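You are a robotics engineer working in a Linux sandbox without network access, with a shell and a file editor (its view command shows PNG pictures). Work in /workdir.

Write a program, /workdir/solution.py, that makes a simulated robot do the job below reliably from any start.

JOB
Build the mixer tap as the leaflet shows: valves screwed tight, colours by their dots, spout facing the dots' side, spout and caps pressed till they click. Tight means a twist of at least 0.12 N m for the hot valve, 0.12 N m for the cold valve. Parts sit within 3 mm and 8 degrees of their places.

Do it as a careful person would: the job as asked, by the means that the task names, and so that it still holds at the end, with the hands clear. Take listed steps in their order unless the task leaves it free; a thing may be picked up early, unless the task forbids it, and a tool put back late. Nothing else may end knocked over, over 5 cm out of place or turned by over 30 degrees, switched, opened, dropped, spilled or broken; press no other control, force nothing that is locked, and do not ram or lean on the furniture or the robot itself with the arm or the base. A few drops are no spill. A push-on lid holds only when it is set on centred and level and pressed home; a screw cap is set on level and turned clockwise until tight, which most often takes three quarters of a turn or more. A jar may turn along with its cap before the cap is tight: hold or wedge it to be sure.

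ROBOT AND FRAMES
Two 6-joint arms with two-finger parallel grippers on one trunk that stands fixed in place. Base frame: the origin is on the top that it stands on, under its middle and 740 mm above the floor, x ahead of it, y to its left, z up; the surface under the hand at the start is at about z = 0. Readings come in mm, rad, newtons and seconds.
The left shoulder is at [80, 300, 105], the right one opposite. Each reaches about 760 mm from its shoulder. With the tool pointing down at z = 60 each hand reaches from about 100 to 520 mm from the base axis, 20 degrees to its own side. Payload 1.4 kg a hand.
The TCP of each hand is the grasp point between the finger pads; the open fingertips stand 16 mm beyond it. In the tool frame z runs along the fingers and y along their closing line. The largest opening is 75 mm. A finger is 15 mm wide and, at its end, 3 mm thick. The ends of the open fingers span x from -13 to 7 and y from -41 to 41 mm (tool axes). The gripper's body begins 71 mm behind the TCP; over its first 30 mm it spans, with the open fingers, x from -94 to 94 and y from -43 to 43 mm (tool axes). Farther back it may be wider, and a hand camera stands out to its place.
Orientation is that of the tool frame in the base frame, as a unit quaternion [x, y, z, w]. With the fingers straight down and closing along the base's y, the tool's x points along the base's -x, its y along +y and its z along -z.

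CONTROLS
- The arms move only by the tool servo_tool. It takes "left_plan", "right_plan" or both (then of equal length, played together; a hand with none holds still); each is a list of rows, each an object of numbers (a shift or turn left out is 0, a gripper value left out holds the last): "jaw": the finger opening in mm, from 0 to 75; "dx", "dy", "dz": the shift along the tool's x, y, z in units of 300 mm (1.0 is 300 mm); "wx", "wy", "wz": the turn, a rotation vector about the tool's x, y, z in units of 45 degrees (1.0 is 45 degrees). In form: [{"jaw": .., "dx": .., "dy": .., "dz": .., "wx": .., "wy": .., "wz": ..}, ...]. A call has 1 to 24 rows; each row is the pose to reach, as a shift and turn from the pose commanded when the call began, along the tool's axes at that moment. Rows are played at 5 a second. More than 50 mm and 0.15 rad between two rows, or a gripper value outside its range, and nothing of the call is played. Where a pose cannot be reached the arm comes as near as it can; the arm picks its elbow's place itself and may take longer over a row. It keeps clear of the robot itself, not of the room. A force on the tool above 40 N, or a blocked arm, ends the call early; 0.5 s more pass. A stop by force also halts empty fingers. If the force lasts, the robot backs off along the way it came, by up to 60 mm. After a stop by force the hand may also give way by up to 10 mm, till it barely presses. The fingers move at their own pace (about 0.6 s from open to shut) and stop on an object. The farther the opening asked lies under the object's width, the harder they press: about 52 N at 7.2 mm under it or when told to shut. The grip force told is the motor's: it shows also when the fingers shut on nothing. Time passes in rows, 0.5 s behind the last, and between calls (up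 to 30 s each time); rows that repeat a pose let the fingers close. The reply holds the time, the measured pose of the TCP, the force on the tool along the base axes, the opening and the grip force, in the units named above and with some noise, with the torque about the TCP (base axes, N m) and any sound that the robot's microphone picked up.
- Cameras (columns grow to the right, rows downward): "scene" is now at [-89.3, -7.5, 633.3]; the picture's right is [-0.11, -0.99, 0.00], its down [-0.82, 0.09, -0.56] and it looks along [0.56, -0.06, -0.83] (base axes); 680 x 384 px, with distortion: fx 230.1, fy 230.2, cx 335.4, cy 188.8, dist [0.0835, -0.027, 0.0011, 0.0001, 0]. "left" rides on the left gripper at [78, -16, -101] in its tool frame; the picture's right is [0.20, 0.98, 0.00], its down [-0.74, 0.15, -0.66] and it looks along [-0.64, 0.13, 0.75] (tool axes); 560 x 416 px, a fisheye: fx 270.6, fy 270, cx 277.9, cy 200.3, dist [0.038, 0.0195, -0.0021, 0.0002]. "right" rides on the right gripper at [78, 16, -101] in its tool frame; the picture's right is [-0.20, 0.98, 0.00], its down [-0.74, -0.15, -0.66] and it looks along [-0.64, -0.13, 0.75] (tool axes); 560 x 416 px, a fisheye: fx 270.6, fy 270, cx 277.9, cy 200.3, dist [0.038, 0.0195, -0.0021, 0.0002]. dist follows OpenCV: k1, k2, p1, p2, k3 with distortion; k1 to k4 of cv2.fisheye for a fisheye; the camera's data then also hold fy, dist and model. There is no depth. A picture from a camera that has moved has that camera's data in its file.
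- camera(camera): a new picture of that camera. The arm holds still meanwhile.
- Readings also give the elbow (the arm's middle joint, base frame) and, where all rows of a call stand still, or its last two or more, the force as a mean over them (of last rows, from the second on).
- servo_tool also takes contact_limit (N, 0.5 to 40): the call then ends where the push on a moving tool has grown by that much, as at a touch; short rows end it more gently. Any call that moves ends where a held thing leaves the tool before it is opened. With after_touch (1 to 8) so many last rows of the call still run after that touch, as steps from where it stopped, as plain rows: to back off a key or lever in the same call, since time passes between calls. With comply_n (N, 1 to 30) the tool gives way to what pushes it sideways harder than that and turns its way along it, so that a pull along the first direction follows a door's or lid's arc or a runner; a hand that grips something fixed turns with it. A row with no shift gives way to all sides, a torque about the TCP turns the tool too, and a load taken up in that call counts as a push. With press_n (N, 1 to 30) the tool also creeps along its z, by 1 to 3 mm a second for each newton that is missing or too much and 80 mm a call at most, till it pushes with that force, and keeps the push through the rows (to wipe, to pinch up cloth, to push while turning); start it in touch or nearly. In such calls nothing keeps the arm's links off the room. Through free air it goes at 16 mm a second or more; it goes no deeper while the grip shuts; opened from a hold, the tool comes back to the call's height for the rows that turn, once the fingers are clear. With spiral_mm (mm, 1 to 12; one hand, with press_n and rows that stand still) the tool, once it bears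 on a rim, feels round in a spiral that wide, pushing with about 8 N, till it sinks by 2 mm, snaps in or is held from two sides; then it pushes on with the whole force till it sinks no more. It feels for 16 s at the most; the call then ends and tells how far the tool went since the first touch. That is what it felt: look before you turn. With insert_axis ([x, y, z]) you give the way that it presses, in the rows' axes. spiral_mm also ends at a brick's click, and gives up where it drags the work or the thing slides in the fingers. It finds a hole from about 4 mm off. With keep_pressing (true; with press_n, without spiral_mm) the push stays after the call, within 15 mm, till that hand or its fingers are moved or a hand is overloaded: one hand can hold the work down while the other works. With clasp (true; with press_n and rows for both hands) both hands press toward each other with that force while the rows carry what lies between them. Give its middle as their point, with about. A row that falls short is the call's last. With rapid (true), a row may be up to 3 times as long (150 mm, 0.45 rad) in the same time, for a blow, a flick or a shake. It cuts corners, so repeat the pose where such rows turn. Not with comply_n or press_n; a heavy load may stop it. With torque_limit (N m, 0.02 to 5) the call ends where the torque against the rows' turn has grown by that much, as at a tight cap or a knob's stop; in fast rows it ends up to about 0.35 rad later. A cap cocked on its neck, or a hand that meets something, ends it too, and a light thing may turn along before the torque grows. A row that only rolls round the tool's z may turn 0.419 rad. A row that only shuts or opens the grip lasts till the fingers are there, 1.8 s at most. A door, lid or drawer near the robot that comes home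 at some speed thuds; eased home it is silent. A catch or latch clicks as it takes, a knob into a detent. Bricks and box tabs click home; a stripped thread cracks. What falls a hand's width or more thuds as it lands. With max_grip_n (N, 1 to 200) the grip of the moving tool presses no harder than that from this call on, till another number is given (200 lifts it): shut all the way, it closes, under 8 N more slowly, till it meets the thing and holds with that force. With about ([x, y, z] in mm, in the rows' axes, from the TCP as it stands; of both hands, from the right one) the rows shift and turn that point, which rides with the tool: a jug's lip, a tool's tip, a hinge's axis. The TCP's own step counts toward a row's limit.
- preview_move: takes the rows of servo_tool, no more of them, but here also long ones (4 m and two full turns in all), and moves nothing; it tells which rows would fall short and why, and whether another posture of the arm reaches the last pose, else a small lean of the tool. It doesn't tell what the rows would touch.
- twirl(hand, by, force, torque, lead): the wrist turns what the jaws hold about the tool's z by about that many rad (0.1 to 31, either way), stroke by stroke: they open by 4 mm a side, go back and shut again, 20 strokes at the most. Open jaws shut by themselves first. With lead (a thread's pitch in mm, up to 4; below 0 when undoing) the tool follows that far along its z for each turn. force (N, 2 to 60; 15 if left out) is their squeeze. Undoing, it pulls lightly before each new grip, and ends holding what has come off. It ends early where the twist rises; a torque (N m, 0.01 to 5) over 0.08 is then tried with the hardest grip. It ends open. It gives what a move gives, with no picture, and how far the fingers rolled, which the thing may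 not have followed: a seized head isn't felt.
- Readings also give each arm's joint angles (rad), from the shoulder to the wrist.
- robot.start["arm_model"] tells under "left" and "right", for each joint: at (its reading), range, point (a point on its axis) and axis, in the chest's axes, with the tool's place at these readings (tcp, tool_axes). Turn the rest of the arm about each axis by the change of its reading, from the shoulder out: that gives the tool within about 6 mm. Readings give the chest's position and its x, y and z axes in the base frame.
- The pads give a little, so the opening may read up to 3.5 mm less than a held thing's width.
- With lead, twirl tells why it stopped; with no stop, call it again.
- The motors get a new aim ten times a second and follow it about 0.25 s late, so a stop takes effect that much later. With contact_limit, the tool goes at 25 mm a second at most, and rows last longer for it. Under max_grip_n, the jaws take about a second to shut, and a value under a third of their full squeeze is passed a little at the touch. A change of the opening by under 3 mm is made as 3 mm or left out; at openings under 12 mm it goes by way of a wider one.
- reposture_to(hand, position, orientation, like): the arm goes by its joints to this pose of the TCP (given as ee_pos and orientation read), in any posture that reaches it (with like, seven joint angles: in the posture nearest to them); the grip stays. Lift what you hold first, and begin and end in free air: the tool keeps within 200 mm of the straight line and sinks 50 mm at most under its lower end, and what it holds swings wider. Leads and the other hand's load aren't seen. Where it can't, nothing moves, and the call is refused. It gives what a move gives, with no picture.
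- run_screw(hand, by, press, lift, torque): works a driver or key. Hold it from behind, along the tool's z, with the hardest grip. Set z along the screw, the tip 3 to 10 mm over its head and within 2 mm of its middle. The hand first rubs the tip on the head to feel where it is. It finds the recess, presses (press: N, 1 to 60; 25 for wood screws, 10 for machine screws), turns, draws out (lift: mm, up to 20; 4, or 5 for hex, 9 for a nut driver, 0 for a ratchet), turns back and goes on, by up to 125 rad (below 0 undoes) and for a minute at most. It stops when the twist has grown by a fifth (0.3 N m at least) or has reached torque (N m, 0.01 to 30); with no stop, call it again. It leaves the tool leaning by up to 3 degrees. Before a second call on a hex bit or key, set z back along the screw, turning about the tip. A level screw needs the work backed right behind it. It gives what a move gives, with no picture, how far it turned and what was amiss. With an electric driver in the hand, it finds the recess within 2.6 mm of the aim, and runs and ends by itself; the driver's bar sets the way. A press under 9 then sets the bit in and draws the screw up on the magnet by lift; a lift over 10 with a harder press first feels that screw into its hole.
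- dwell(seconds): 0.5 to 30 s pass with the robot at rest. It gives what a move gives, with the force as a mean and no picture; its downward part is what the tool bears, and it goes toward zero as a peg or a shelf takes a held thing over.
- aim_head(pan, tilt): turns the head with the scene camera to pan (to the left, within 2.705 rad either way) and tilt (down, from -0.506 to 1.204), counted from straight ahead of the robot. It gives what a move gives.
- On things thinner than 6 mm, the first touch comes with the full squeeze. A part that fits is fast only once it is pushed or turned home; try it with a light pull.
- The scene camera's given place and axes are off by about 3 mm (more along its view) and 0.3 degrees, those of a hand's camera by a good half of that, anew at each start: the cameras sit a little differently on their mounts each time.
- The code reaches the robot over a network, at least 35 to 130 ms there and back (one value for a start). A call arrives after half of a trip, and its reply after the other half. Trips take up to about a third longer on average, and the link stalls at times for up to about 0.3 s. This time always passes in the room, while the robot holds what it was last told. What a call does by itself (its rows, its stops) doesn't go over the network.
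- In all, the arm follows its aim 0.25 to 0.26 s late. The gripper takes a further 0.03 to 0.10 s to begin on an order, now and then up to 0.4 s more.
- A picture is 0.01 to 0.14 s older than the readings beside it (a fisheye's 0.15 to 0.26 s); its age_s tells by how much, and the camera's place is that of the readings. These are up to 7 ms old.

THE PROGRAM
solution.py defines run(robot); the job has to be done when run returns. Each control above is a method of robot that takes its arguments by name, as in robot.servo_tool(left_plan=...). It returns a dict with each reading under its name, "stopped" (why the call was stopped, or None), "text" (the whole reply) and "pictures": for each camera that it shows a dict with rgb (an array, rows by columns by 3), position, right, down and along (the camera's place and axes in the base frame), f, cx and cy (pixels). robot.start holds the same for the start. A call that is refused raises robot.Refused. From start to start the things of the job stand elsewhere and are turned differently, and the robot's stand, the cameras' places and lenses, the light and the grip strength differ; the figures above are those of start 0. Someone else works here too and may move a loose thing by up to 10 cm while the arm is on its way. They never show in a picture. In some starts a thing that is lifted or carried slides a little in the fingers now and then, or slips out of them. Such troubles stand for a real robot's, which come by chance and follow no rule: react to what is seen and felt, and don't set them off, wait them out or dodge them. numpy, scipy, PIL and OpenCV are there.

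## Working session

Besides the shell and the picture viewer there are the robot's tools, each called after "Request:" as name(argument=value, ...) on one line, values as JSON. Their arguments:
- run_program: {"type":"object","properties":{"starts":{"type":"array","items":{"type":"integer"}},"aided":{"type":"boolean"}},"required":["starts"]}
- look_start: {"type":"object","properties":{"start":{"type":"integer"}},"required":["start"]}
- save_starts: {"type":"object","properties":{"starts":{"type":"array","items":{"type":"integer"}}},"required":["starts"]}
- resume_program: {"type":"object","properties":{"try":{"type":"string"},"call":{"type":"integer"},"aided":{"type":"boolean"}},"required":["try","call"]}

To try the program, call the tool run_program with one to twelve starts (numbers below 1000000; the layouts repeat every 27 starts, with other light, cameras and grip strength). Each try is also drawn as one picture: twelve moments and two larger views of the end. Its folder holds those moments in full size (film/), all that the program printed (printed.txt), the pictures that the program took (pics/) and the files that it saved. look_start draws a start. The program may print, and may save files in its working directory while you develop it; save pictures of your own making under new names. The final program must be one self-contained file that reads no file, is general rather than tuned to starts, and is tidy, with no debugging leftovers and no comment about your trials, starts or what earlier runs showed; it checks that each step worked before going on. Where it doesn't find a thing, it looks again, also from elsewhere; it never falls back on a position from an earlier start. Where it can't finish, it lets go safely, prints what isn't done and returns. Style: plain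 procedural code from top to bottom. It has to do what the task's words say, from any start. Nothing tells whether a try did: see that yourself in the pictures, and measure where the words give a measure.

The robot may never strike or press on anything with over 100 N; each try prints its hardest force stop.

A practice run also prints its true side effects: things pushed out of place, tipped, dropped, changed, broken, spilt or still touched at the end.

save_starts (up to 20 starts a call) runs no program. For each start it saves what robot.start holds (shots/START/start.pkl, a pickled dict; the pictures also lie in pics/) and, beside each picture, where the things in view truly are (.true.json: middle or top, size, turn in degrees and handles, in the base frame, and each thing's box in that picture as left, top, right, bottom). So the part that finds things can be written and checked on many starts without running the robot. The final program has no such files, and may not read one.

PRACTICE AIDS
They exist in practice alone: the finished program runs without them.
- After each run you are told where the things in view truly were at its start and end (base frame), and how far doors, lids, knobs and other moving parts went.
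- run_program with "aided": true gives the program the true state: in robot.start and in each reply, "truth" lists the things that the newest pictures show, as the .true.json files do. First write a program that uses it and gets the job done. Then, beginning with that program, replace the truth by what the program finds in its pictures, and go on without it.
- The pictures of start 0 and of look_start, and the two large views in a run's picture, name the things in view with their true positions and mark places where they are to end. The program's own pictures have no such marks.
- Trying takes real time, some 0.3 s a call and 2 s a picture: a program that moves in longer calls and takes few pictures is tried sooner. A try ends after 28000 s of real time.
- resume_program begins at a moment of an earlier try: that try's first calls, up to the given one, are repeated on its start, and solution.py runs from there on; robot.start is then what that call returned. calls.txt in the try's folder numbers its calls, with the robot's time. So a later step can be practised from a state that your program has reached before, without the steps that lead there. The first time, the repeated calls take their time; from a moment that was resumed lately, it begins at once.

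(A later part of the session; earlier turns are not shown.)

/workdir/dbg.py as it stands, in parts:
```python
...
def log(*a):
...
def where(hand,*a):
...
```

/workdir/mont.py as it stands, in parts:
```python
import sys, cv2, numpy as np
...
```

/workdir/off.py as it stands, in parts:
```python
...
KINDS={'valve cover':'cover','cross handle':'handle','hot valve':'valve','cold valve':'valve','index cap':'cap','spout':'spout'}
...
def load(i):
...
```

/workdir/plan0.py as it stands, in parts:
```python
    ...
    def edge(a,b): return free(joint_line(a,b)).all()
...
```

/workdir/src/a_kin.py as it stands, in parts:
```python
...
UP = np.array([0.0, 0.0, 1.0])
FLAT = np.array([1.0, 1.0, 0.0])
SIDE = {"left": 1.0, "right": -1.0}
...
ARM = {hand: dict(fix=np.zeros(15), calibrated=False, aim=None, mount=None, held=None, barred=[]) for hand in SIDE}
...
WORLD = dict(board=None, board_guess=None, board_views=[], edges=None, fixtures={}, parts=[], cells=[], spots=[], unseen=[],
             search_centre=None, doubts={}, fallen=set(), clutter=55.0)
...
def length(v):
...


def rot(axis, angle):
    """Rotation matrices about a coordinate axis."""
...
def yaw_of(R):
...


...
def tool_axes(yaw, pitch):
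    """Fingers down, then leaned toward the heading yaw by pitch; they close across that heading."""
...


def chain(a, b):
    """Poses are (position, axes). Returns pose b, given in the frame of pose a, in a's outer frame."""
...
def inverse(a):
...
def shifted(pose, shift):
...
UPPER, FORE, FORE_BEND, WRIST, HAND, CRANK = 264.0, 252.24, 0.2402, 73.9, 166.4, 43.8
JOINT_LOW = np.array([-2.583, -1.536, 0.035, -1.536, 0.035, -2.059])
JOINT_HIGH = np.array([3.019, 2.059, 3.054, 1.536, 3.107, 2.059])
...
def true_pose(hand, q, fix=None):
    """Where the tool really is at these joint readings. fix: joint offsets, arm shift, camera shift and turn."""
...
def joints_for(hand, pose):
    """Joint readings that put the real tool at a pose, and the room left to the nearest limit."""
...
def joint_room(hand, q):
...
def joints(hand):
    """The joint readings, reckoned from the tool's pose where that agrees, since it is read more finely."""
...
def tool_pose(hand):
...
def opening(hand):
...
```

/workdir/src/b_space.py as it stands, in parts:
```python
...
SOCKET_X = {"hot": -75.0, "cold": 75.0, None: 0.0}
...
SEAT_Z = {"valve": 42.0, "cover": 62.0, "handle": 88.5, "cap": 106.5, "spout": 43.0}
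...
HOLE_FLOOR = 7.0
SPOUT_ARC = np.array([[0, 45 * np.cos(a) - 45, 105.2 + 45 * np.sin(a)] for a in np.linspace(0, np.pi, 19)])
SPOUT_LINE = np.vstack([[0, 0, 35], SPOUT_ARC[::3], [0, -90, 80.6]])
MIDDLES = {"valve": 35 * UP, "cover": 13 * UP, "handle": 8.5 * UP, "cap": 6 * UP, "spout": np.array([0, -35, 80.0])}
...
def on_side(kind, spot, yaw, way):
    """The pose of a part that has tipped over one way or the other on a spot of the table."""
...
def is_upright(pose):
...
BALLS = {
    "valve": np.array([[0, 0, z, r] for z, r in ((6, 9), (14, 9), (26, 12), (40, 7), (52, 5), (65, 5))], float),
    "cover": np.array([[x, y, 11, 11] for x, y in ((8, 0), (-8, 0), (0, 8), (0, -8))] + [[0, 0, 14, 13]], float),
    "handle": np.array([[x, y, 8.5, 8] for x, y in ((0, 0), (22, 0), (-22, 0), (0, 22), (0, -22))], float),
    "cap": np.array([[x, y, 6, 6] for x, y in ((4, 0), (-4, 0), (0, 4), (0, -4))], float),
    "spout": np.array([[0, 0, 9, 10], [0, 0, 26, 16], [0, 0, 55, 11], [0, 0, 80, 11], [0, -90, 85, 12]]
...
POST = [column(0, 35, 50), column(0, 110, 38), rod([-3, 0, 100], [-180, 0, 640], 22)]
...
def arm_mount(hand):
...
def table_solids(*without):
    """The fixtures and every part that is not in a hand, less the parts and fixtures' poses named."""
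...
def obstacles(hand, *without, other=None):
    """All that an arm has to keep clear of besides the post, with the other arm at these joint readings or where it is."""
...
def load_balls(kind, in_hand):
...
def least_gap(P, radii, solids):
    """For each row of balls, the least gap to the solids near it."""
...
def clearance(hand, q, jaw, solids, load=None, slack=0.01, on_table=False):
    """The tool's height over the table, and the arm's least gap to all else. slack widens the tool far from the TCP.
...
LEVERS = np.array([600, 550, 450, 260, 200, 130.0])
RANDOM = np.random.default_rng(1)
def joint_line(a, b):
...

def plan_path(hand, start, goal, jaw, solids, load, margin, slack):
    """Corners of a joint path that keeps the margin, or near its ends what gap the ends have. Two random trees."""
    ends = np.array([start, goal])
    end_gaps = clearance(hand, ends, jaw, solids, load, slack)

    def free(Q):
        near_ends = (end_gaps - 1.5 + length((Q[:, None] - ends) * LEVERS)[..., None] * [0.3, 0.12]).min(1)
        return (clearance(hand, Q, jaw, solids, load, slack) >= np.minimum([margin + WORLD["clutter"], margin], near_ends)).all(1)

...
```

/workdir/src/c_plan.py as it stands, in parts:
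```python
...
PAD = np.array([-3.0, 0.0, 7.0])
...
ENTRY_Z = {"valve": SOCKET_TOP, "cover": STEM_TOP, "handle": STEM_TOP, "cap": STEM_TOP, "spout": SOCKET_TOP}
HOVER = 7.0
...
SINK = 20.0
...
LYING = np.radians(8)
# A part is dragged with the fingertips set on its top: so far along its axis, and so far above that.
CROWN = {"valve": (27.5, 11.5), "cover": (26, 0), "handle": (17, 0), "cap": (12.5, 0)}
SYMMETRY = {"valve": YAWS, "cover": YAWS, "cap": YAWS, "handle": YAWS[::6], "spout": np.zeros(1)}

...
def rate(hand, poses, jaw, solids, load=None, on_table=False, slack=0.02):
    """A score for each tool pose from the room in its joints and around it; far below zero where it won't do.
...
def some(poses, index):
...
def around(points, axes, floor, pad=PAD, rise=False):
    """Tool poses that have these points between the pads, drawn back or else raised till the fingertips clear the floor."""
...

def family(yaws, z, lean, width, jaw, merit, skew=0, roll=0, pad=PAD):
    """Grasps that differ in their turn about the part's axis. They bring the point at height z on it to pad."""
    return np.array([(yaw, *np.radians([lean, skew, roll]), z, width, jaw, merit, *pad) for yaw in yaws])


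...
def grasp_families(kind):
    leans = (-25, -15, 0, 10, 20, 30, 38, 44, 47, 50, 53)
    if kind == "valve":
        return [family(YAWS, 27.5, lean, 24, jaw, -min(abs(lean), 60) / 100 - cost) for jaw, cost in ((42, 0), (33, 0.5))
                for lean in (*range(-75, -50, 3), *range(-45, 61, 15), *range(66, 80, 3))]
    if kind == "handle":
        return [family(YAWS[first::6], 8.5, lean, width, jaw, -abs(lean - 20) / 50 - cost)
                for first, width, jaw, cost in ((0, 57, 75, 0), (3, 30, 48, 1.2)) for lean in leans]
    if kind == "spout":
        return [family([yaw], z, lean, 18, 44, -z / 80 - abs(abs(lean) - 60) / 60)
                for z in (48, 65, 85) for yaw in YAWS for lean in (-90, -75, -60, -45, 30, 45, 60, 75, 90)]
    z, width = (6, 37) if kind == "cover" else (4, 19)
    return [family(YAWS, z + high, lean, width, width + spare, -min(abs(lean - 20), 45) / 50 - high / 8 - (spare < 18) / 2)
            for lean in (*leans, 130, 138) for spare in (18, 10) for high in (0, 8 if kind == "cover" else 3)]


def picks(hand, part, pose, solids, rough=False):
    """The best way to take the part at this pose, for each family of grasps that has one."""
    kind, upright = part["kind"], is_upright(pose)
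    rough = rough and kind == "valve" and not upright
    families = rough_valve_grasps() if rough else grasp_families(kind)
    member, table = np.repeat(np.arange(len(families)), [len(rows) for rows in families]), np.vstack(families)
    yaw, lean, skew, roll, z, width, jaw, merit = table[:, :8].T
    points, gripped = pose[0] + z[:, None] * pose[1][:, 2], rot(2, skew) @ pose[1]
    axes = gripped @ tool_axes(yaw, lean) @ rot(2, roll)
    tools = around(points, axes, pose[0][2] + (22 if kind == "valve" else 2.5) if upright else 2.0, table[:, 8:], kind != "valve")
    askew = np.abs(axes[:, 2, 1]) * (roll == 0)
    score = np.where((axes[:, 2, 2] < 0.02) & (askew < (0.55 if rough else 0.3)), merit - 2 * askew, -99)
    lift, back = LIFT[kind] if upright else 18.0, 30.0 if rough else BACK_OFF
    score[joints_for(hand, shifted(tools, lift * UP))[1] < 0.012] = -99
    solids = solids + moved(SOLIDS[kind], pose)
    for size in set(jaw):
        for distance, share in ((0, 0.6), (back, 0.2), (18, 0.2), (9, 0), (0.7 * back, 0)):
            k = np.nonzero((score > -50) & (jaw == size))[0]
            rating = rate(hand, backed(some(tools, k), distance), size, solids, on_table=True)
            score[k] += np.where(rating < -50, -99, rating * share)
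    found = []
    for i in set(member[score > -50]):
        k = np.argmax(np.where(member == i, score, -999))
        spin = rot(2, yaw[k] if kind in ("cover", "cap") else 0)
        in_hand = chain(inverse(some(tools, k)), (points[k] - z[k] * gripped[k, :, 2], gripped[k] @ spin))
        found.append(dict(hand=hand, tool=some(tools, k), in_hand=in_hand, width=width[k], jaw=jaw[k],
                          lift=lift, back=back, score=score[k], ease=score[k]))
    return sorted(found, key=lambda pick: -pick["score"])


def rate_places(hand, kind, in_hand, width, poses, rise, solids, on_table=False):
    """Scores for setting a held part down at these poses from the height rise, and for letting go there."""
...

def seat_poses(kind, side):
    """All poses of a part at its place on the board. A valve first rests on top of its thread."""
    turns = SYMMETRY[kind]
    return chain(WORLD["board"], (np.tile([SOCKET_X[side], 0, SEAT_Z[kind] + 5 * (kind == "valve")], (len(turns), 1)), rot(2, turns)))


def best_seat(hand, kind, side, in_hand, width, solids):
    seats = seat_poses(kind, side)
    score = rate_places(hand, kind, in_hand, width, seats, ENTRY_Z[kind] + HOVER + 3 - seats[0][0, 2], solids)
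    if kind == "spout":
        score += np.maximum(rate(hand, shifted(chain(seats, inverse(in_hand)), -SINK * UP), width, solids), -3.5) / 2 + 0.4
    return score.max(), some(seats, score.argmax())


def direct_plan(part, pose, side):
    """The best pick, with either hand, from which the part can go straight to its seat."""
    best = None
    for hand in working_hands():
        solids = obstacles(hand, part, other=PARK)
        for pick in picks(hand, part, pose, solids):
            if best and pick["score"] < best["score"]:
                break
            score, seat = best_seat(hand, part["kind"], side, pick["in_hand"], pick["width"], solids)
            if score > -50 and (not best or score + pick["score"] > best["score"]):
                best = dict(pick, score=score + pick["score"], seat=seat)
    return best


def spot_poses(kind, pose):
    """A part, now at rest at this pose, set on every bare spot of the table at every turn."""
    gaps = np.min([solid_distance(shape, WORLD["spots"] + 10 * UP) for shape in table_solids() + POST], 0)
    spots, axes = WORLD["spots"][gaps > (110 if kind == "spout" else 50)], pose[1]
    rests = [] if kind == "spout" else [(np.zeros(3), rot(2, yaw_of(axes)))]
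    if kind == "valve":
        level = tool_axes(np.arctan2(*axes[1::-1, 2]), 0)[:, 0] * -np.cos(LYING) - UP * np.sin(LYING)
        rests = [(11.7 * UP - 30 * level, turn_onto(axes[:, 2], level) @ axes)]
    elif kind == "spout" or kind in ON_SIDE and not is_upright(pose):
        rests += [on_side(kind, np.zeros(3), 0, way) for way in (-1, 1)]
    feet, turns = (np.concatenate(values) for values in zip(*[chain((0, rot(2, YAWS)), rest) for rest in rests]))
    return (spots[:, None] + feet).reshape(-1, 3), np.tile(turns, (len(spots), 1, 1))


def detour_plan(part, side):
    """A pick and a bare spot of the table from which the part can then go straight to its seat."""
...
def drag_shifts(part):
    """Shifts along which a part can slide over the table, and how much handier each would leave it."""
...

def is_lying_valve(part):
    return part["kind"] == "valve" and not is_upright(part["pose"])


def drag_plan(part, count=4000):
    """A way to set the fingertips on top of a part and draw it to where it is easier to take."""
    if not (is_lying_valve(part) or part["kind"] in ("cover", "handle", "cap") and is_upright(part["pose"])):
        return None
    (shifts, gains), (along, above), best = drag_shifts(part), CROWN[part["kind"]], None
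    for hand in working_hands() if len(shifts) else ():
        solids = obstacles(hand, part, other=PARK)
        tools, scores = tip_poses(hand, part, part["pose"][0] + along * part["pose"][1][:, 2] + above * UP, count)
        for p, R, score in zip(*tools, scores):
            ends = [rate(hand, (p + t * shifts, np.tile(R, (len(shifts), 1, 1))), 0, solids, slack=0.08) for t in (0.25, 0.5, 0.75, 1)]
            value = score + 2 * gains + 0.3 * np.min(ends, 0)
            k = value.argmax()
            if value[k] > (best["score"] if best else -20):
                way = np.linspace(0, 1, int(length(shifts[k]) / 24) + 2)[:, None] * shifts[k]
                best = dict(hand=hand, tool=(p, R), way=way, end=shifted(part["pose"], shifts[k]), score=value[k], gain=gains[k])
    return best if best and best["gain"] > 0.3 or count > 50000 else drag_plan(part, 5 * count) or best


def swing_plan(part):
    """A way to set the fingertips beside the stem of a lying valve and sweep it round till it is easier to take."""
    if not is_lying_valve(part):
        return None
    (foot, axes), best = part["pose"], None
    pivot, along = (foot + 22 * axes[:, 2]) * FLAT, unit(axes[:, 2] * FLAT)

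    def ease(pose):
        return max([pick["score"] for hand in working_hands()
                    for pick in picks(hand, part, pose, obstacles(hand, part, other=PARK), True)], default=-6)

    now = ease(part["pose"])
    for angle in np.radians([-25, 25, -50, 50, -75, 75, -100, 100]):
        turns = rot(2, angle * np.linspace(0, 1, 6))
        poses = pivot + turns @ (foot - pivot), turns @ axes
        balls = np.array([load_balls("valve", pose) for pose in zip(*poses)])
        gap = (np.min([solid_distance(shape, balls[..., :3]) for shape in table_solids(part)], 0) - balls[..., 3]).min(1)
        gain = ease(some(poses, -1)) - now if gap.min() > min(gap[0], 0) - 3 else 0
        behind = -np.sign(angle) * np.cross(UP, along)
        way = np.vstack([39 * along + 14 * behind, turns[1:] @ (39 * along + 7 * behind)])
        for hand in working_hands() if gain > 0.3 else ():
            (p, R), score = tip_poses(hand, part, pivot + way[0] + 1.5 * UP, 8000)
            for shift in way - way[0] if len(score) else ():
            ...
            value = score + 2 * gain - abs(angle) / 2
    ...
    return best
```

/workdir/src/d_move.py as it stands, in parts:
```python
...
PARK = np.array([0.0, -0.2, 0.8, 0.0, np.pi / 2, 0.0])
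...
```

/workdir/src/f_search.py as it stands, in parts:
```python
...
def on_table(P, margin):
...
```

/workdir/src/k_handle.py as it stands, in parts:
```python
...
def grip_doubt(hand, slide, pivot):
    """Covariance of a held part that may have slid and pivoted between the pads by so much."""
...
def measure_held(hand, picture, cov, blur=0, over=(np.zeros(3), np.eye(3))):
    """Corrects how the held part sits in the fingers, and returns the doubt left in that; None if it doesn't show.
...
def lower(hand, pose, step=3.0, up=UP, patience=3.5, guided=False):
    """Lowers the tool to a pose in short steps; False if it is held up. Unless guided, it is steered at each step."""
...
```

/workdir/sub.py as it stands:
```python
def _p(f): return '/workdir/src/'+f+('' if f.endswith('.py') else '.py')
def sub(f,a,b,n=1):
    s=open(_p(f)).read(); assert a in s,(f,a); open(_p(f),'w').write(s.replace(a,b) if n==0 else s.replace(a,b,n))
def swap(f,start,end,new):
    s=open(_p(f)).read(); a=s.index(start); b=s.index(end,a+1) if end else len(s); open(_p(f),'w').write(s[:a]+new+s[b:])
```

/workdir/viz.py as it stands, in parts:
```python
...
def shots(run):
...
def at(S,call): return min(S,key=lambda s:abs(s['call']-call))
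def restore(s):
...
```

View /workdir/v/a.png

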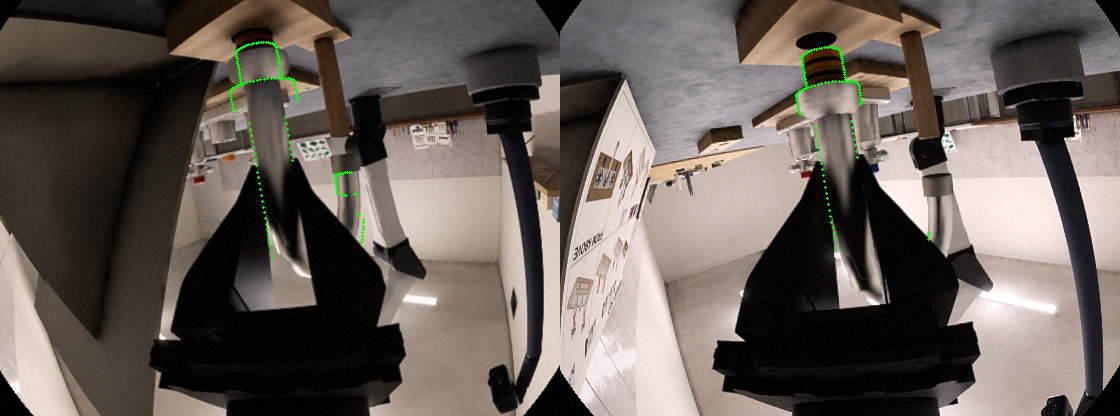

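```bash
cd /workdir; for r in runs/*; do [ -f $r/log.txt ] || continue; awk -v r=$(basename $r) '/ mount [a-z]/{m=$3" "$4} /left the tool/{match($0,/row [0-9]+/); print r, $1, m, substr($0,RSTART,RLENGTH)}' $r/log.txt; done | sort -t_ -k2,2 | awk '{printf "%s; ", $0}'; echo; for r in runs/0[3-5]*; do [ -f $r/log.txt ] && grep -q "mount spout" $r/log.txt && echo -n "$(basename $r | sed 's/_start/:/') "; done
```

```text
052_start0 634 spout None row 17; 044_start11 397 handle cold row 6; 052_start11 458 handle cold row 1; 044_start11 560 spout None row 4; 044_start12 486 cover hot row 6; 044_start13 277 cover hot row 4; 052_start13 297 valve cold row 17; 052_start13 390 cover hot row 7; 050_start14 391 handle hot row 9; 050_start17 464 handle cold row 4; 050_start17 795 spout None row 1; 052_start2 421 cover hot row 6; 051_start24 112 valve hot row 6; 051_start24 407 cover hot row 10; 052_start24 616 spout None row 5; 033_start3 285 valve cold row 5; 043_start4 231 valve cold row 1; 052_start43 205 valve cold row 6; 052_start43 225 valve cold row 15; 051_start43 420 valve cold row 7; 051_start43 426 valve cold row 4; 051_start43 434 valve cold row 4; 051_start46 444 cover hot row 6; 050_start5 242 valve hot row 6; 
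037:1 037:15 037:25 037:7 037:9 038:7 039:7 040:7 041:19 041:4 041:5 041:8 042:0 042:1 042:19 042:2 042:4 042:8 043:0 043:1 043:16 043:6 043:8 044:10 044:11 044:12 044:13 044:2 044:8 050:14 050:15 050:17 050:18 050:20 050:21 050:22 050:5 050:7 050:9 051:23 051:24 051:25 051:26 051:27 051:3 051:35 051:37 051:43 051:46 052:0 052:1 052:10 052:11 052:12 052:13 052:2 052:24 052:4 052:43 052:6 052:8 
```

```bash
cd /workdir; cat > t6.py <<'E'
from viz import *
import re,os
for d in sorted(glob.glob('runs/04[34]*')+glob.glob('runs/05*')):
    run=d[5:]
    if not os.path.exists(d+'/log.txt'): continue
    L=open(d+'/log.txt').read().split('\n'); ev=[]; m=None
    for l in L:
        if re.search(r' mount [a-z]',l): m=l.split()[2]
        if 'left the tool' in l: ev.append((int(l[:4]),m,re.search(r'row \d+',l)[0]))
    if not ev: continue
    S=shots(run); T=[l.split() for l in open(d+'/calls.txt')]
    for c,kind,row in ev:
        before=[s for s in S if s['call']<=c][-1]; after=[s for s in S if s['call']>c]
        if not after: continue
        ctr=after[0]['world'].get('search_centre'); restore(before); h=[h for h in SIDE if ARM[h]['held']]
        if not h or ctr is None: continue
        h=h[0]; old=[tuple(t['centre']) for s in S if s['call']<=c for t in s['now'].get('truth',[]) if KINDS.get(t['name'])==kind]
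        new=next(((s['call'],t) for s in after for t in s['now'].get('truth',[]) if KINDS.get(t['name'])==kind and t['centre'][2]<70+50*(kind=='spout') and (not old or min(length(np.array(old)-t['centre']))>6)),None)
        grip=[int(l[:4]) for l in L if ' grip ' in l and int(l[:4])<c]
        print(run,c,kind,row,'from',tool_pose(h)[0].round(),'stop',ctr[:2].round(),'-> ',new and (np.array(new[1]['centre']),new[1]['tilt'],'d %.0f'%length((new[1]['centre']-ctr)*FLAT)),'dt',[T[k-1][1] for k in (grip[-2] if len(grip)>1 else c,c-1,c)])
E
python3 t6.py; cat dr.py
```

```text
050_start14 391 handle row 9 from [ 145. -169.   37.] stop [  86. -178.] ->  (array([ 121., -196.,    9.]), 0, 'd 39') dt ['871.2', '874.3', '895.9']
050_start17 464 handle row 4 from [145.   9.  38.] stop [127. -13.] ->  (array([116.,  -9.,   9.]), 0, 'd 11') dt ['891.9', '895.0', '897.4']
050_start17 795 spout row 1 from [325. 110. 126.] stop [127. -13.] ->  None dt ['1297.5', '1359.6', '1361.2']
050_start5 242 valve row 6 from [483. 320.  29.] stop [464. 312.] ->  (array([478., 331.,  11.]), 98, 'd 24') dt ['643.4', '646.4', '649.4']
051_start24 112 valve row 6 from [408. 357.  40.] stop [382. 383.] ->  (array([448., 388.,  11.]), 98, 'd 66') dt ['340.1', '342.9', '346.1']
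051_start24 407 cover row 10 from [130. -70.  43.] stop [ 189. -111.] ->  (array([ 124., -326.,   19.]), 90, 'd 225') dt ['916.9', '919.9', '923.4']
051_start46 444 cover row 6 from [238. 602.  40.] stop [298. 503.] ->  (array([195., 522.,  13.]), 0, 'd 105') dt ['896.6', '899.6', '902.3']
052_start0 634 spout row 17 from [ 327. -110.  102.] stop [ 368. -308.] ->  (array([630., -73.,  15.]), 92, 'd 352') dt ['1248.4', '1251.9', '1258.3']
052_start13 297 valve row 17 from [515. 356.  32.] stop [451. 438.] ->  (array([356., 350.,  11.]), 98, 'd 129') dt ['822.0', '825.0', '831.0']
052_start13 390 cover row 7 from [219. 168.  38.] stop [241. 146.] ->  (array([242., 157.,  13.]), 0, 'd 11') dt ['1016.9', '1019.8', '1022.4']
052_start24 616 spout row 5 from [219.  -0. 119.] stop [238.  95.] ->  (array([359., 164.,  13.]), 93, 'd 139') dt ['1195.5', '1198.9', '1200.9']
052_start43 225 valve row 15 from [168. -28.  35.] stop [ 300. -127.] ->  (array([321., -90.,  11.]), 98, 'd 42') dt ['605.4', '614.5', '618.4']
def run(robot):
    NOW.update(robot.start, robot=robot)
    note_mounts(robot.start)
    for hand in SIDE: raise_arm(hand)
    if not (survey_station() and survey_parts()): return
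    rng=np.random.default_rng(int(abs(WORLD['board'][0][0])*10))
    todo=[p for p in loose_parts() if p['kind']!='valve']
    done=[]
    for part in todo:
        if not is_known(part): continue
        plan=direct_plan(part,part['pose'],part['side'] or (None if part['kind']=='spout' else 'hot'))
        if not plan: continue
        part['lay']=part['pose']
        if not (pick_up(part,plan) or is_known(part) and (plan:=direct_plan(part,part['pose'],part['side'] or (None if part['kind']=='spout' else 'hot'))) and pick_up(part,plan)): continue
        hand=plan['hand']; kind=part['kind']
        gaps=np.min([solid_distance(s,WORLD['spots']+10*UP) for s in table_solids()+POST]+[length(WORLD['spots']-d)-30 for d in done],0)
        ok=False
        for _ in range(300):
            spot=WORLD['spots'][rng.choice(np.argsort(-np.minimum(gaps,130)+np.maximum(length(WORLD['spots']-arm_foot(hand))-480,0))[:6])]
            h=rng.uniform(50,160); tilt=rng.uniform(0,0.5) if rng.random()<0.4 else rng.uniform(0.5,2.0)
            a=rng.uniform(-3,3); R=turn(tilt*np.array([np.cos(a),np.sin(a),0]))@rot(2,rng.uniform(-3,3))
            tool=chain((spot+h*UP,R),inverse(part['in_hand']))
            if rate(hand,(tool[0][None],tool[1][None]),60,obstacles(hand),load_balls(kind,part['in_hand']))[0]>-1.5 and reach(hand,tool): ok=True; break
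        if not ok: set_aside(hand); continue
        set_jaw(hand,75); ARM[hand]['held']=None; forget(part); call('dwell',seconds=2)
        park(hand); seen=None
        for k in range(4):
            t=[t for t in NOW.get('truth',[]) if KINDS.get(t['name'])==kind and all(length(np.array(t['centre'])-d)>12 for d in done+[middle(kind,p['pose']) for p in todo if p['kind']==kind and p['pose'] and is_known(p)])]
            t=min(t,key=lambda t:length(np.array(t['centre'])-spot),default=None) if k else None
            seen=t or seen
            TRUTH['tag'].append('dropped '+kind)
            look_at(np.array(seen['centre'],float) if seen else spot,*[(240,330),(150,240),(150,240),(200,300)][k])
            TRUTH['tag'].pop()
        log('DROP',kind,'h %.0f tilt %.0f'%(h,np.degrees(tilt)),'spot',spot,seen and (seen['centre'],seen['yaw'],seen['tilt']))
        if seen: done.append(np.array(seen['centre'],float))
        if seen and kind=='spout': WORLD['fixtures']['block 2']=(np.array(seen['centre'])*FLAT,np.eye(3))
```

```bash
cd /workdir; cp -r src src_052; cat src/a_kin.py | sed -n '1,169p'; grep -n "def on_table" -A6 src/*.py
```

```text
"""Builds the mixer tap: valves, covers, cross handles, caps, spout. Lengths in mm, angles in rad."""
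import cv2
import numpy as np
from scipy.optimize import least_squares
from scipy.spatial.transform import Rotation

UP = np.array([0.0, 0.0, 1.0])
FLAT = np.array([1.0, 1.0, 0.0])
SIDE = {"left": 1.0, "right": -1.0}
OTHER = {"left": "right", "right": "left"}

# Per hand: calibration, commanded pose, camera mount, the part it holds and postures it could not get to.
ARM = {hand: dict(fix=np.zeros(15), calibrated=False, aim=None, mount=None, held=None, barred=[]) for hand in SIDE}
# The robot, its newest readings, and what is known of the table.
NOW = {}
WORLD = dict(board=None, board_guess=None, board_views=[], edges=None, fixtures={}, parts=[], cells=[], spots=[], unseen=[],
             search_centre=None, doubts={}, fallen=set(), clutter=55.0)


# ------------------------------------------------------------------ geometry

def unit(v):
    v = np.asarray(v, float)
    return v / (np.linalg.norm(v, axis=-1, keepdims=True) + 1e-12)


def length(v):
    return np.linalg.norm(v, axis=-1)


def rot(axis, angle):
    """Rotation matrices about a coordinate axis."""
    angle = np.asarray(angle, float)
    i, j = (axis + 1) % 3, (axis + 2) % 3
    R = np.zeros(angle.shape + (3, 3))
    R[..., axis, axis] = 1
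    R[..., i, i] = R[..., j, j] = np.cos(angle)
    R[..., j, i] = np.sin(angle)
    R[..., i, j] = -np.sin(angle)
    return R


def turn(vector):
    return Rotation.from_rotvec(vector).as_matrix()


def turn_vector(R):
    return Rotation.from_matrix(R).as_rotvec()


def turn_onto(a, b):
    """The shortest rotation that takes direction a onto direction b."""
    axis = np.cross(unit(a), unit(b))
    return turn(unit(axis + 1e-9) * np.arctan2(length(axis), unit(a) @ unit(b)))


def yaw_of(R):
    return np.arctan2(R[1, 0] - R[0, 1], R[0, 0] + R[1, 1])


def tilt_of(R):
    return np.arccos(np.clip(R[2, 2], -1, 1))


def tool_axes(yaw, pitch):
    """Fingers down, then leaned toward the heading yaw by pitch; they close across that heading."""
    return rot(2, yaw) @ rot(1, -np.asarray(pitch)) @ np.diag([-1.0, 1.0, -1.0])


def chain(a, b):
    """Poses are (position, axes). Returns pose b, given in the frame of pose a, in a's outer frame."""
    return a[0] + (a[1] @ b[0][..., None])[..., 0], a[1] @ b[1]


def inverse(a):
    R = np.swapaxes(a[1], -1, -2)
    return -(R @ a[0][..., None])[..., 0], R


def shifted(pose, shift):
    return pose[0] + shift, pose[1]


# ------------------------------------------------------------------ arm kinematics

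UPPER, FORE, FORE_BEND, WRIST, HAND, CRANK = 264.0, 252.24, 0.2402, 73.9, 166.4, 43.8
JOINT_LOW = np.array([-2.583, -1.536, 0.035, -1.536, 0.035, -2.059])
JOINT_HIGH = np.array([3.019, 2.059, 3.054, 1.536, 3.107, 2.059])
HOME = np.array([0.0, 0.43, 1.27, np.pi - 1.7, np.pi / 2, 0.0])


def arm_foot(hand):
    return np.array([60.0, 300.0 * SIDE[hand], 0.0])


def forward(hand, q):
    """The tool pose as the motors read it, and the points along the arm."""
    s = SIDE[hand]
    swing = rot(2, -s * q[..., 0])
    shoulder = arm_foot(hand) + 105 * UP + 20 * swing[..., 0]
    elbow = shoulder + UPPER * (swing @ rot(1, q[..., 1]))[..., 2]
    wrist = elbow + FORE * (swing @ rot(1, q[..., 1] + q[..., 2] - FORE_BEND))[..., 2]
    link = swing @ rot(1, q[..., 1] + q[..., 2] + q[..., 3])
    knuckle = wrist + WRIST * link[..., 2]
    R = link @ rot(0, -s * (q[..., 4] - np.pi / 2)) @ rot(2, -s * q[..., 5])
    return (knuckle + HAND * R[..., 2] + CRANK * R[..., 0], R), (shoulder, elbow, wrist, knuckle, link)


def backward(hand, pose):
    """Joint angles for a pose, and how far the elbow is from being stretched out."""
    s = SIDE[hand]
    p, R = pose
    c = p - HAND * R[..., 2] - CRANK * R[..., 0] - arm_foot(hand) - 105 * UP
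    swing = np.arctan2(c[..., 1], c[..., 0])
    M = rot(2, -swing) @ R
    pitch = np.arctan2(M[..., 0, 2], M[..., 2, 2]) % (2 * np.pi)
    out = np.hypot(c[..., 0], c[..., 1]) - 20 - WRIST * np.sin(pitch)
    high = c[..., 2] - WRIST * np.cos(pitch)
    cosine = (out ** 2 + high ** 2 - UPPER ** 2 - FORE ** 2) / (2 * UPPER * FORE)
    bend = np.arccos(np.clip(cosine, -1, 1))
    lift = np.arctan2(out, high) - np.arctan2(FORE * np.sin(bend), UPPER + FORE * np.cos(bend))
    q = [-s * swing, lift, bend + FORE_BEND, pitch - lift - bend - FORE_BEND,
         np.pi / 2 + s * np.arcsin(np.clip(M[..., 1, 2], -1, 1)), -s * np.arctan2(M[..., 1, 0], M[..., 1, 1])]
    return np.stack(q, -1), np.where(cosine > 1, 1 - cosine, bend / 2) - 0.04


def true_pose(hand, q, fix=None):
    """Where the tool really is at these joint readings. fix: joint offsets, arm shift, camera shift and turn."""
    fix = ARM[hand]["fix"] if fix is None else fix
    return shifted(forward(hand, q + fix[:6])[0], fix[6:9])


def joints_for(hand, pose):
    """Joint readings that put the real tool at a pose, and the room left to the nearest limit."""
    fix = ARM[hand]["fix"]
    real, slack = backward(hand, shifted(pose, -fix[6:9]))
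    q = real - fix[:6]
    return q, np.minimum(joint_room(hand, q), slack)


def joint_room(hand, q):
    real = q + ARM[hand]["fix"][:6]
    room = np.minimum(np.minimum(q, real) - JOINT_LOW, JOINT_HIGH - np.maximum(q, real)).min(-1) - 0.01
    return np.minimum(room, (q[..., 2] - FORE_BEND) / 2 - 0.04)


def true_camera(hand, q, fix=None):
    fix = ARM[hand]["fix"] if fix is None else fix
    return chain(chain(true_pose(hand, q, fix), ARM[hand]["mount"]), (fix[9:12], turn(fix[12:15])))


def read_pose(hand):
    return np.array(NOW[hand + "_ee_pos"], float), Rotation.from_quat(NOW[hand + "_orientation"]).as_matrix()


def joints(hand):
    """The joint readings, reckoned from the tool's pose where that agrees, since it is read more finely."""
    q, coarse = backward(hand, read_pose(hand))[0], np.delete(NOW[hand + "_joint angles"], 2)
    return q if np.abs(q - coarse).max() < 0.1 else coarse


def tool_pose(hand):
    return true_pose(hand, joints(hand))


def opening(hand):
    return NOW[hand + "_grip_width"]


src/f_search.py:76:def on_table(P, margin):
src/f_search.py-77-    if WORLD["edges"] is None:
src/f_search.py-78-        return np.ones(P.shape[:-1], bool)
src/f_search.py-79-    xy = ((P - WORLD["board"][0]) @ WORLD["board"][1])[..., :2]
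src/f_search.py-80-    return ((xy > WORLD["edges"][0] + margin) & (xy < WORLD["edges"][1] - margin)).all(-1)
src/f_search.py-81-
src/f_search.py-82-
```

```bash
cd /workdir; cat > e.py <<'E'
from sub import *
swap('b_space','def plan_path(',None,'''def way_cost(hand, corners):
    """The length of the tool's way, which counts for more high up and at the table's edge."""
    Q = np.vstack([joint_line(a, b) for a, b in zip(corners, corners[1:])])
    P = true_pose(hand, Q)[0]
    steps = length(np.diff(P, axis=0)) + 0.25 * length(np.diff(Q, axis=0) * LEVERS)
    return steps @ (1 + P[1:, 2] / 120 + 3 * ~on_table(P[1:], 80)) + 25 * len(corners)


def search_path(start, goal, free):
    """Joins two postures by two random trees through postures that are free. None if they don't meet."""
    def grow(tree, toward, limit):
        i = np.argmin(length((np.array(tree[0]) - toward) * LEVERS))
        Q = joint_line(tree[0][i], toward)
        good = free(Q[:limit])
        count = len(good) if good.all() else np.argmin(good) - 1
        if count < 2:
            return False, None
        tree[0].append(Q[count - 1])
        tree[1].append(i)
        return count == len(Q), Q[count - 1]

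    low = np.maximum(JOINT_LOW + 0.1, np.minimum(start, goal) - 0.9)
    high = np.minimum(JOINT_HIGH - 0.1, np.maximum(start, goal) + 0.9)
    low[2] = max(low[2], FORE_BEND + 0.2)
    trees = [([start], [-1]), ([goal], [-1])]
    for step in range(700):
        tree, other = trees[step % 2], trees[1 - step % 2]
        nearby = tree[0][RANDOM.integers(len(tree[0]))] + RANDOM.normal(0, 0.2, 6)
        new = grow(tree, RANDOM.uniform(low, high) if step % 3 else np.clip(nearby, low, high), 25)[1]
        if new is not None and grow(other, new, None)[0]:
            break
    else:
        return None
    halves = []
    for nodes, parents in trees:
        i, half = len(nodes) - 1, []
        while i >= 0:
            half.append(nodes[i])
            i = parents[i]
        halves.append(half)
    return halves[0][::-1] + halves[1][1:]


def cut_corners(path, joined):
    for _ in range(30):
        if len(path) > 2:
            i, j = np.sort(RANDOM.choice(len(path) - 1, 2, replace=False))
            a, b = (path[k] + RANDOM.random() * (path[k + 1] - path[k]) for k in (i, j))
            if joined(a, b):
                path = path[:i + 1] + [a, b] + path[j + 1:]
    corners, i = path[:1], 0
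    while i < len(path) - 1:
        i = next((j for j in range(len(path) - 1, i + 1, -1) if joined(path[i], path[j])), i + 1)
        corners.append(path[i])
    return corners


def draw_tight(hand, path, joined):
    """Moves and adds corners wherever that makes a path shorter and lower."""
    cost = way_cost(hand, path)
    for _ in range(400):
        i = RANDOM.integers(1, len(path))
        j = i + (i < len(path) - 1 and RANDOM.random() < 0.8)
        halfway = (path[i - 1] + path[j]) / 2
        corner = halfway + (path[i] - halfway) * (j - i) * RANDOM.uniform(0.6, 1.1) + RANDOM.normal(0, RANDOM.uniform(5, 50) / LEVERS)
        trial = path[:i] + [corner] + path[j:]
        trial_cost = way_cost(hand, trial)
        if trial_cost < cost - 2 and joint_room(hand, corner) > 0.08 and joined(path[i - 1], corner) and joined(corner, path[j]):
            path, cost = trial, trial_cost
    return path


def plan_path(hand, start, goal, jaw, solids, load, margin, slack):
    """Corners of a joint path that keeps the margin, or near its ends what gap the ends have. A load is carried short and low."""
    ends = np.array([start, goal])
    end_gaps = clearance(hand, ends, jaw, solids, load, slack)

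    def free(Q):
        near_ends = (end_gaps - 1.5 + length((Q[:, None] - ends) * LEVERS)[..., None] * [0.3, 0.12]).min(1)
        return (clearance(hand, Q, jaw, solids, load, slack) >= np.minimum([margin + WORLD["clutter"], margin], near_ends)).all(1)

    def joined(a, b):
        Q = joint_line(a, b)
        return free(Q[2::5]).all() and free(Q).all() if len(Q) > 12 else free(Q).all()

    paths = [[start, goal]] if joined(start, goal) else []
    for _ in range(0 if paths else 1 if load is None else 4):
        path = search_path(start, goal, free)
        if not path:
            break
        paths.append(cut_corners(path, joined))
    path = min(paths, key=lambda path: way_cost(hand, path), default=None)
    return path if load is None or not path else draw_tight(hand, path, joined)


''')
E
python3 e.py; cat > t7.py <<'E'
from viz import *
tot=[]
for run in sys.argv[1:]:
    S=shots(run); side={}
    for s in S:
        h=s['camera']
        if h in SIDE and s['arm'][h]['held'] and s['tag'].endswith('pick_up'):
            pic=restore(s); part=ARM[h]['held']; k=part['kind']; measure_held(h,pic,grip_doubt(h,2,3))
            sd=None if k=='spout' else ['hot','cold'][sum(1 for p in WORLD['parts'] if p['seated'] and p['kind']==k)%2]
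            sc,seat=best_seat(h,k,sd,part['in_hand'],part['width'],obstacles(h))
            if sc<-50: continue
            goal=chain((seat[0]*FLAT+(ENTRY_Z[k]+10)*UP,seat[1]),inverse(part['in_hand'])); q=joints_for(h,goal)[0]
            t=time.process_time()
            for m in (36,20,10):
                path=plan_path(h,joints(h),q,opening(h),obstacles(h),load_balls(k,part['in_hand']),m,0.02)
                if path: break
            if not path: print(run,s['call'],k,'none'); continue
            P=true_pose(h,np.vstack([joint_line(a,b) for a,b in zip(path,path[1:])]))[0]
            print('%s %d len %.0f/%.0f top %.0f n%d m%d %.1fs'%(k,s['call'],length(np.diff(P,axis=0)).sum(),length(P[0]-P[-1]),P[:,2].max(),len(path),m,time.process_time()-t),end='; ')
    print()
E
(SRC=src_052 python3 t7.py 052_start0 052_start24 052_start13 > o1.txt &  python3 t7.py 052_start0 052_start24 052_start13 > o2.txt; wait); cat o1.txt; echo; cat o2.txt
```

```text
valve 124 len 186/137 top 127 n6 m36 0.3s; valve 195 len 579/360 top 202 n5 m36 0.3s; cover 279 len 234/190 top 171 n3 m36 0.2s; cover 327 len 267/257 top 147 n5 m36 0.3s; handle 376 len 366/289 top 174 n5 m36 0.3s; handle 478 len 546/430 top 161 n5 m36 0.4s; cap 524 len 884/455 top 410 n4 m36 0.4s; cap 593 len 457/371 top 180 n3 m36 0.3s; spout 633 len 730/258 top 364 n7 m36 0.8s; 
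valve 127 len 299/240 top 126 n4 m36 0.2s; valve 242 len 482/384 top 200 n6 m36 0.4s; cover 324 len 643/435 top 248 n3 m36 0.4s; cover 372 len 466/202 top 207 n3 m36 0.3s; handle 422 len 223/198 top 156 n3 m36 0.4s; handle 469 len 506/355 top 190 n4 m36 0.3s; cap 518 len 1260/447 top 457 n5 m36 1.8s; cap 571 len 470/359 top 152 n3 m36 0.3s; spout 615 len 291/255 top 188 n4 m36 0.3s; 
valve 202 len 343/146 top 166 n4 m36 0.3s; valve 313 len 533/313 top 228 n4 m36 0.5s; cover 389 len 225/190 top 155 n6 m36 0.3s; cover 405 len 421/401 top 152 n4 m36 0.2s; cover 458 len 321/146 top 235 n5 m36 0.5s; handle 505 len 441/287 top 170 n5 m36 0.5s; handle 605 len 594/493 top 147 n5 m36 0.4s; cap 704 len 558/442 top 223 n3 m36 0.8s; cap 757 len 582/532 top 138 n4 m36 0.4s; spout 813 len 313/255 top 188 n5 m36 0.4s; 

valve 124 len 164/137 top 117 n6 m36 1.3s; valve 195 len 437/360 top 159 n6 m36 3.4s; cover 279 len 206/190 top 150 n4 m36 1.3s; cover 327 len 265/257 top 146 n4 m36 1.4s; handle 376 len 311/289 top 151 n5 m36 2.2s; handle 478 len 497/430 top 153 n5 m36 2.4s; cap 524 len 627/455 top 237 n5 m36 2.1s; cap 593 len 430/371 top 169 n3 m36 1.7s; spout 633 len 353/258 top 214 n5 m36 3.4s; 
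valve 127 len 258/240 top 107 n5 m36 1.2s; valve 242 len 433/384 top 164 n4 m36 3.2s; cover 324 len 586/435 top 203 n5 m36 3.0s; cover 372 len 239/202 top 150 n4 m36 1.8s; handle 422 len 233/198 top 143 n4 m36 1.4s; handle 469 len 400/355 top 165 n5 m36 2.1s; cap 518 len 586/447 top 169 n5 m36 12.0s; cap 571 len 415/359 top 150 n4 m36 2.4s; spout 615 len 281/255 top 179 n4 m36 1.4s; 
valve 202 len 246/146 top 169 n4 m36 1.4s; valve 313 len 353/313 top 132 n5 m36 2.2s; cover 389 len 207/190 top 150 n4 m36 1.3s; cover 405 len 416/401 top 141 n6 m36 1.2s; cover 458 len 196/146 top 169 n4 m36 2.0s; handle 505 len 366/287 top 174 n5 m36 3.3s; handle 605 len 563/493 top 142 n4 m36 1.9s; cap 704 len 537/442 top 209 n4 m36 2.7s; cap 757 len 565/532 top 140 n4 m36 2.2s; spout 813 len 276/255 top 158 n4 m36 1.9s; 
```

```bash
cd /workdir; cat > e.py <<'E'
from sub import *
sub('b_space','''SPOUT_ARC = np.array([[0, 45 * np.cos(a) - 45, 105.2 + 45 * np.sin(a)] for a in np.linspace(0, np.pi, 19)])
''','''ARC_CENTRE = np.array([0, -45, 105.2])
SPOUT_ARC = ARC_CENTRE + rot(0, np.linspace(0, np.pi, 19)) @ [0, 45, 0]
''')
sub('c_plan','''# A part is dragged with the fingertips set on its top: so far along its axis, and so far above that.
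CROWN = {"valve": (27.5, 11.5), "cover": (26, 0), "handle": (17, 0), "cap": (12.5, 0)}
''','''# A standing or lying part is dragged with the fingertips set on its top: so far along its axis, and so far above that.
CROWN = {"cover": (26, 0), "handle": (17, 0), "cap": (12.5, 0)}
FLANK = {"valve": (27.5, 11.5), "cover": (9, 18.5), "cap": (6, 9.5), "spout": (75, 9)}
''')
sub('c_plan','''skew=0, roll=0, pad=PAD):
    """Grasps that differ in their turn about the part's axis. They bring the point at height z on it to pad."""
    return np.array([(yaw, *np.radians([lean, skew, roll]), z,''','''skew=0, roll=0, pad=PAD, bend=0):
    """Grasps that differ in their turn about the part's axis. They bring the point at height z on it to pad.

    On the spout, bend moves them on along its arc."""
    return np.array([(yaw, *np.radians([lean, skew, roll, bend]), z,''')
sub('c_plan','''        return [family([yaw], z, lean, 18, 44, -z / 80 - abs(abs(lean) - 60) / 60)
                for z in (48, 65, 85) for yaw in YAWS for lean in (-90, -75, -60, -45, 30, 45, 60, 75, 90)]
''','''        riser = [family([yaw], z, lean, 18, jaw, -z / 80 - abs(abs(lean) - 60) / 60 - cost) for jaw, cost in ((44, 0), (32, 0.8))
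                 for z in (48, 65, 85) for yaw in YAWS for lean in (-90, -75, -60, -45, 30, 45, 60, 75, 90)]
        return riser + [family([yaw], ARC_CENTRE[2], lean, 18, 38, -3 - bend / 200 - abs(abs(lean) - 90) / 90, bend=bend)
                        for bend in (0, 55, 90, 130, 175) for yaw in YAWS[::2] for lean in (-130, -110, -90, -70, -50, 50, 70, 90, 110, 130)]
''')
sub('c_plan','''    yaw, lean, skew, roll, z, width, jaw, merit = table[:, :8].T
    points, gripped = pose[0] + z[:, None] * pose[1][:, 2], rot(2, skew) @ pose[1]
    axes = gripped @ tool_axes(yaw, lean) @ rot(2, roll)
    tools = around(points, axes, pose[0][2] + (22 if kind == "valve" else 2.5) if upright else 2.0, table[:, 8:], kind != "valve")
''','''    yaw, lean, skew, roll, bend, z, width, jaw, merit = table[:, :9].T
    local = ARC_CENTRE + rot(0, bend) @ (z[:, None] * UP - ARC_CENTRE)[..., None][..., 0, None][..., 0, None] if False else None
    points, gripped = pose[0] + local @ pose[1].T, rot(2, skew) @ pose[1]
    axes = gripped @ rot(0, bend) @ tool_axes(yaw, lean) @ rot(2, roll)
    tools = around(points, axes, pose[0][2] + (22 if kind == "valve" else 2.5) if upright else 2.0, table[:, 9:], kind != "valve")
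''')
sub('c_plan',"    local = ARC_CENTRE + rot(0, bend) @ (z[:, None] * UP - ARC_CENTRE)[..., None][..., 0, None][..., 0, None] if False else None\n",
 "    local = ARC_CENTRE + np.einsum(\"nij,nj->ni\", rot(0, bend), z[:, None] * UP - ARC_CENTRE)\n")
sub('c_plan','(points[k] - z[k] * gripped[k, :, 2], gripped[k] @ spin))','(points[k] - gripped[k] @ local[k], gripped[k] @ spin))')
swap('c_plan','def seat_poses(','def direct_plan(','''def best_seat(hand, kind, side, in_hand, width, solids):
    """The best pose for a held part at its place on the board, and its score.

    A valve first rests on top of its thread. The spout may go in at any turn if need be, and be turned afterward."""
    turns = YAWS if kind == "spout" else SYMMETRY[kind]
    seats = chain(WORLD["board"], (np.tile([SOCKET_X[side], 0, SEAT_Z[kind] + 5 * (kind == "valve")], (len(turns), 1)), rot(2, turns)))
    score = rate_places(hand, kind, in_hand, width, seats, ENTRY_Z[kind] + HOVER + 3 - seats[0][0, 2], solids)
    if kind == "spout":
        pressed = rate(hand, shifted(chain(seats, inverse(in_hand)), -SINK * UP), width, solids)
        score += np.where(np.abs(turns) < 0.01, np.maximum(pressed, -3.5) / 2 + 0.4, -3 - np.abs(turns) / 3)
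    return score.max(), some(seats, score.argmax())


''')
sub('c_plan','''    spots, axes = WORLD["spots"][gaps > (110 if kind == "spout" else 50)], pose[1]
''','''    spots, axes = WORLD["spots"][gaps > 50], pose[1]
''')
sub('c_plan','''    return (spots[:, None] + feet).reshape(-1, 3), np.tile(turns, (len(spots), 1, 1))
''','''    poses = (spots[:, None] + feet).reshape(-1, 3), np.tile(turns, (len(spots), 1, 1))
    P = poses[0][:, None] + BALLS[kind][:, :3] @ poses[1].transpose(0, 2, 1)
    return some(poses, (least_gap(P, BALLS[kind][:, 3], table_solids() + POST) > 15) & on_table(P, 40).all(1))
''')
sub('c_plan','''    if not (is_lying_valve(part) or part["kind"] in ("cover", "handle", "cap") and is_upright(part["pose"])):
        return None
    (shifts, gains), (along, above), best = drag_shifts(part), CROWN[part["kind"]], None
''','''    tops = CROWN if is_upright(part["pose"]) else FLANK if abs(part["pose"][1][2, 2]) < 0.5 else {}
    if part["kind"] not in tops:
        return None
    (shifts, gains), (along, above), best = drag_shifts(part), tops[part["kind"]], None
''')
sub('c_plan','''def is_lying_valve(part):
    return part["kind"] == "valve" and not is_upright(part["pose"])


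''','')
sub('c_plan','    if not is_lying_valve(part):\n','    if part["kind"] != "valve" or is_upright(part["pose"]):\n')
E
python3 e.py; grep -n "seat_poses" src/*.py *.py | grep -v solution; cat > t8.py <<'E'
from viz import *
rng=np.random.default_rng(int(sys.argv[1])); N=int(sys.argv[2]); tally={}
for run in sys.argv[3:]:
    A,W,c=pickle.load(open('runs/%s/state_spout_None.pkl'%run,'rb')); S=shots(run); restore(at(S,c)); del S; ARM.update(A); WORLD.update(W)
    part=[p for p in WORLD['parts'] if p['kind']=='spout'][0]; out=[]
    if part['seated']: part['seated']=False
    else:
        t=time.process_time(); p=direct_plan(part,part['pose'],None); out.append('stand s%.1f yaw%d %.1fs'%(p['score'],np.degrees(yaw_of(WORLD['board'][1].T@p['seat'][1])),time.process_time()-t))
    part['in_stand']=False; b=WORLD['board']
    for k in range(N):
        while True:
            spot=b[0]+b[1]@(np.array([200,105,0])*rng.uniform(0.3,1.1)+rng.normal(0,70,3)*FLAT)
            pose=on_side('spout',spot,rng.uniform(-3.14,3.14),rng.choice([-1,1])); B=load_balls('spout',pose)
            if least_gap(B[None,:,:3],B[:,3],table_solids(part)+POST+arm_mount('left')+arm_mount('right'))[0]>0: break
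        part['pose']=pose; t=time.process_time(); n=sum(len(picks(h,part,pose,obstacles(h,part,other=PARK))) for h in SIDE)
        p=direct_plan(part,pose,None)
        r='direct' if p else 'detour' if n and detour_plan(part,None) else 'drag' if drag_plan(part) else 'none'
        if p: r+=('-front' if abs(yaw_of(b[1].T@p['seat'][1]))<0.01 else '-yaw')+('' if length(inverse(p['in_hand'])[0]*FLAT)<18 else '-arc')
        out.append('%s n%d %.0fs'%(r,n,time.process_time()-t)); tally[r]=tally.get(r,0)+1
    print(run,'; '.join(out),flush=True)
print(tally)
E
(timeout 550 python3 t8.py 1 4 052_start0 052_start24 052_start1 052_start2 052_start4 052_start6 > o1.txt 2>&1 &  timeout 550 python3 t8.py 2 4 052_start8 052_start10 052_start12 052_start43 051_start23 051_start3 > o2.txt 2>&1; wait); cat o1.txt; echo; cat o2.txt
```

```text
e.py:39:swap('c_plan','def seat_poses(','def direct_plan(','''def best_seat(hand, kind, side, in_hand, width, solids):
p1.py:17:            s=seat_poses(kind,side); p['pose']=(s[0][0]-5*UP*(kind=='valve'),WORLD['board'][1])
t3.py:9:            seats=seat_poses('valve',side); tools=chain(seats,inverse(ih))
052_start0 stand s-0.8 yaw0 0.4s; direct-yaw n79 1s; direct-front n66 1s; direct-front-arc n68 1s; direct-front-arc n32 1s
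052_start24 stand s-1.0 yaw0 0.7s; direct-yaw n66 1s; direct-front n40 1s; direct-front n34 0s; direct-yaw n14 0s
052_start1 stand s-1.1 yaw0 0.6s; direct-yaw n37 1s; direct-front n57 1s; direct-yaw n40 1s; direct-yaw n19 0s
052_start2 stand s-0.6 yaw0 0.7s; direct-front n77 1s; direct-front-arc n24 0s; direct-front-arc n72 1s; direct-yaw n18 0s
052_start4 stand s-1.6 yaw0 0.4s; direct-front n40 0s; direct-front n58 1s; direct-front n40 1s; direct-front n31 0s
052_start6 stand s-1.3 yaw0 0.5s; direct-yaw n115 2s; direct-yaw-arc n43 1s; direct-yaw n56 1s; direct-front-arc n59 1s
{'direct-yaw': 9, 'direct-front': 9, 'direct-front-arc': 5, 'direct-yaw-arc': 1}

052_start8 drag n0 0s; direct-front-arc n44 1s; direct-yaw n13 0s; direct-yaw n8 0s
052_start10 stand s-1.1 yaw0 0.6s; direct-front-arc n19 0s; direct-front-arc n84 1s; direct-yaw n52 1s; direct-front n58 1s
052_start12 stand s-1.8 yaw0 0.2s; drag n0 1s; detour n1 38s; detour n1 17s; detour n4 39s
052_start43 stand s-1.1 yaw0 0.1s; direct-front n42 0s; drag n0 1s; drag n0 1s; detour n7 28s
051_start23 stand s-1.8 yaw0 0.5s; detour n16 42s; detour n16 30s; direct-front n52 0s; direct-front-arc n94 1s
051_start3 stand s-0.6 yaw0 0.6s; direct-yaw n9 0s; direct-yaw n18 0s; direct-front n65 1s; direct-yaw-arc n17 0s
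{'drag': 4, 'direct-front-arc': 4, 'direct-yaw': 5, 'direct-front': 4, 'detour': 6, 'direct-yaw-arc': 1}
```

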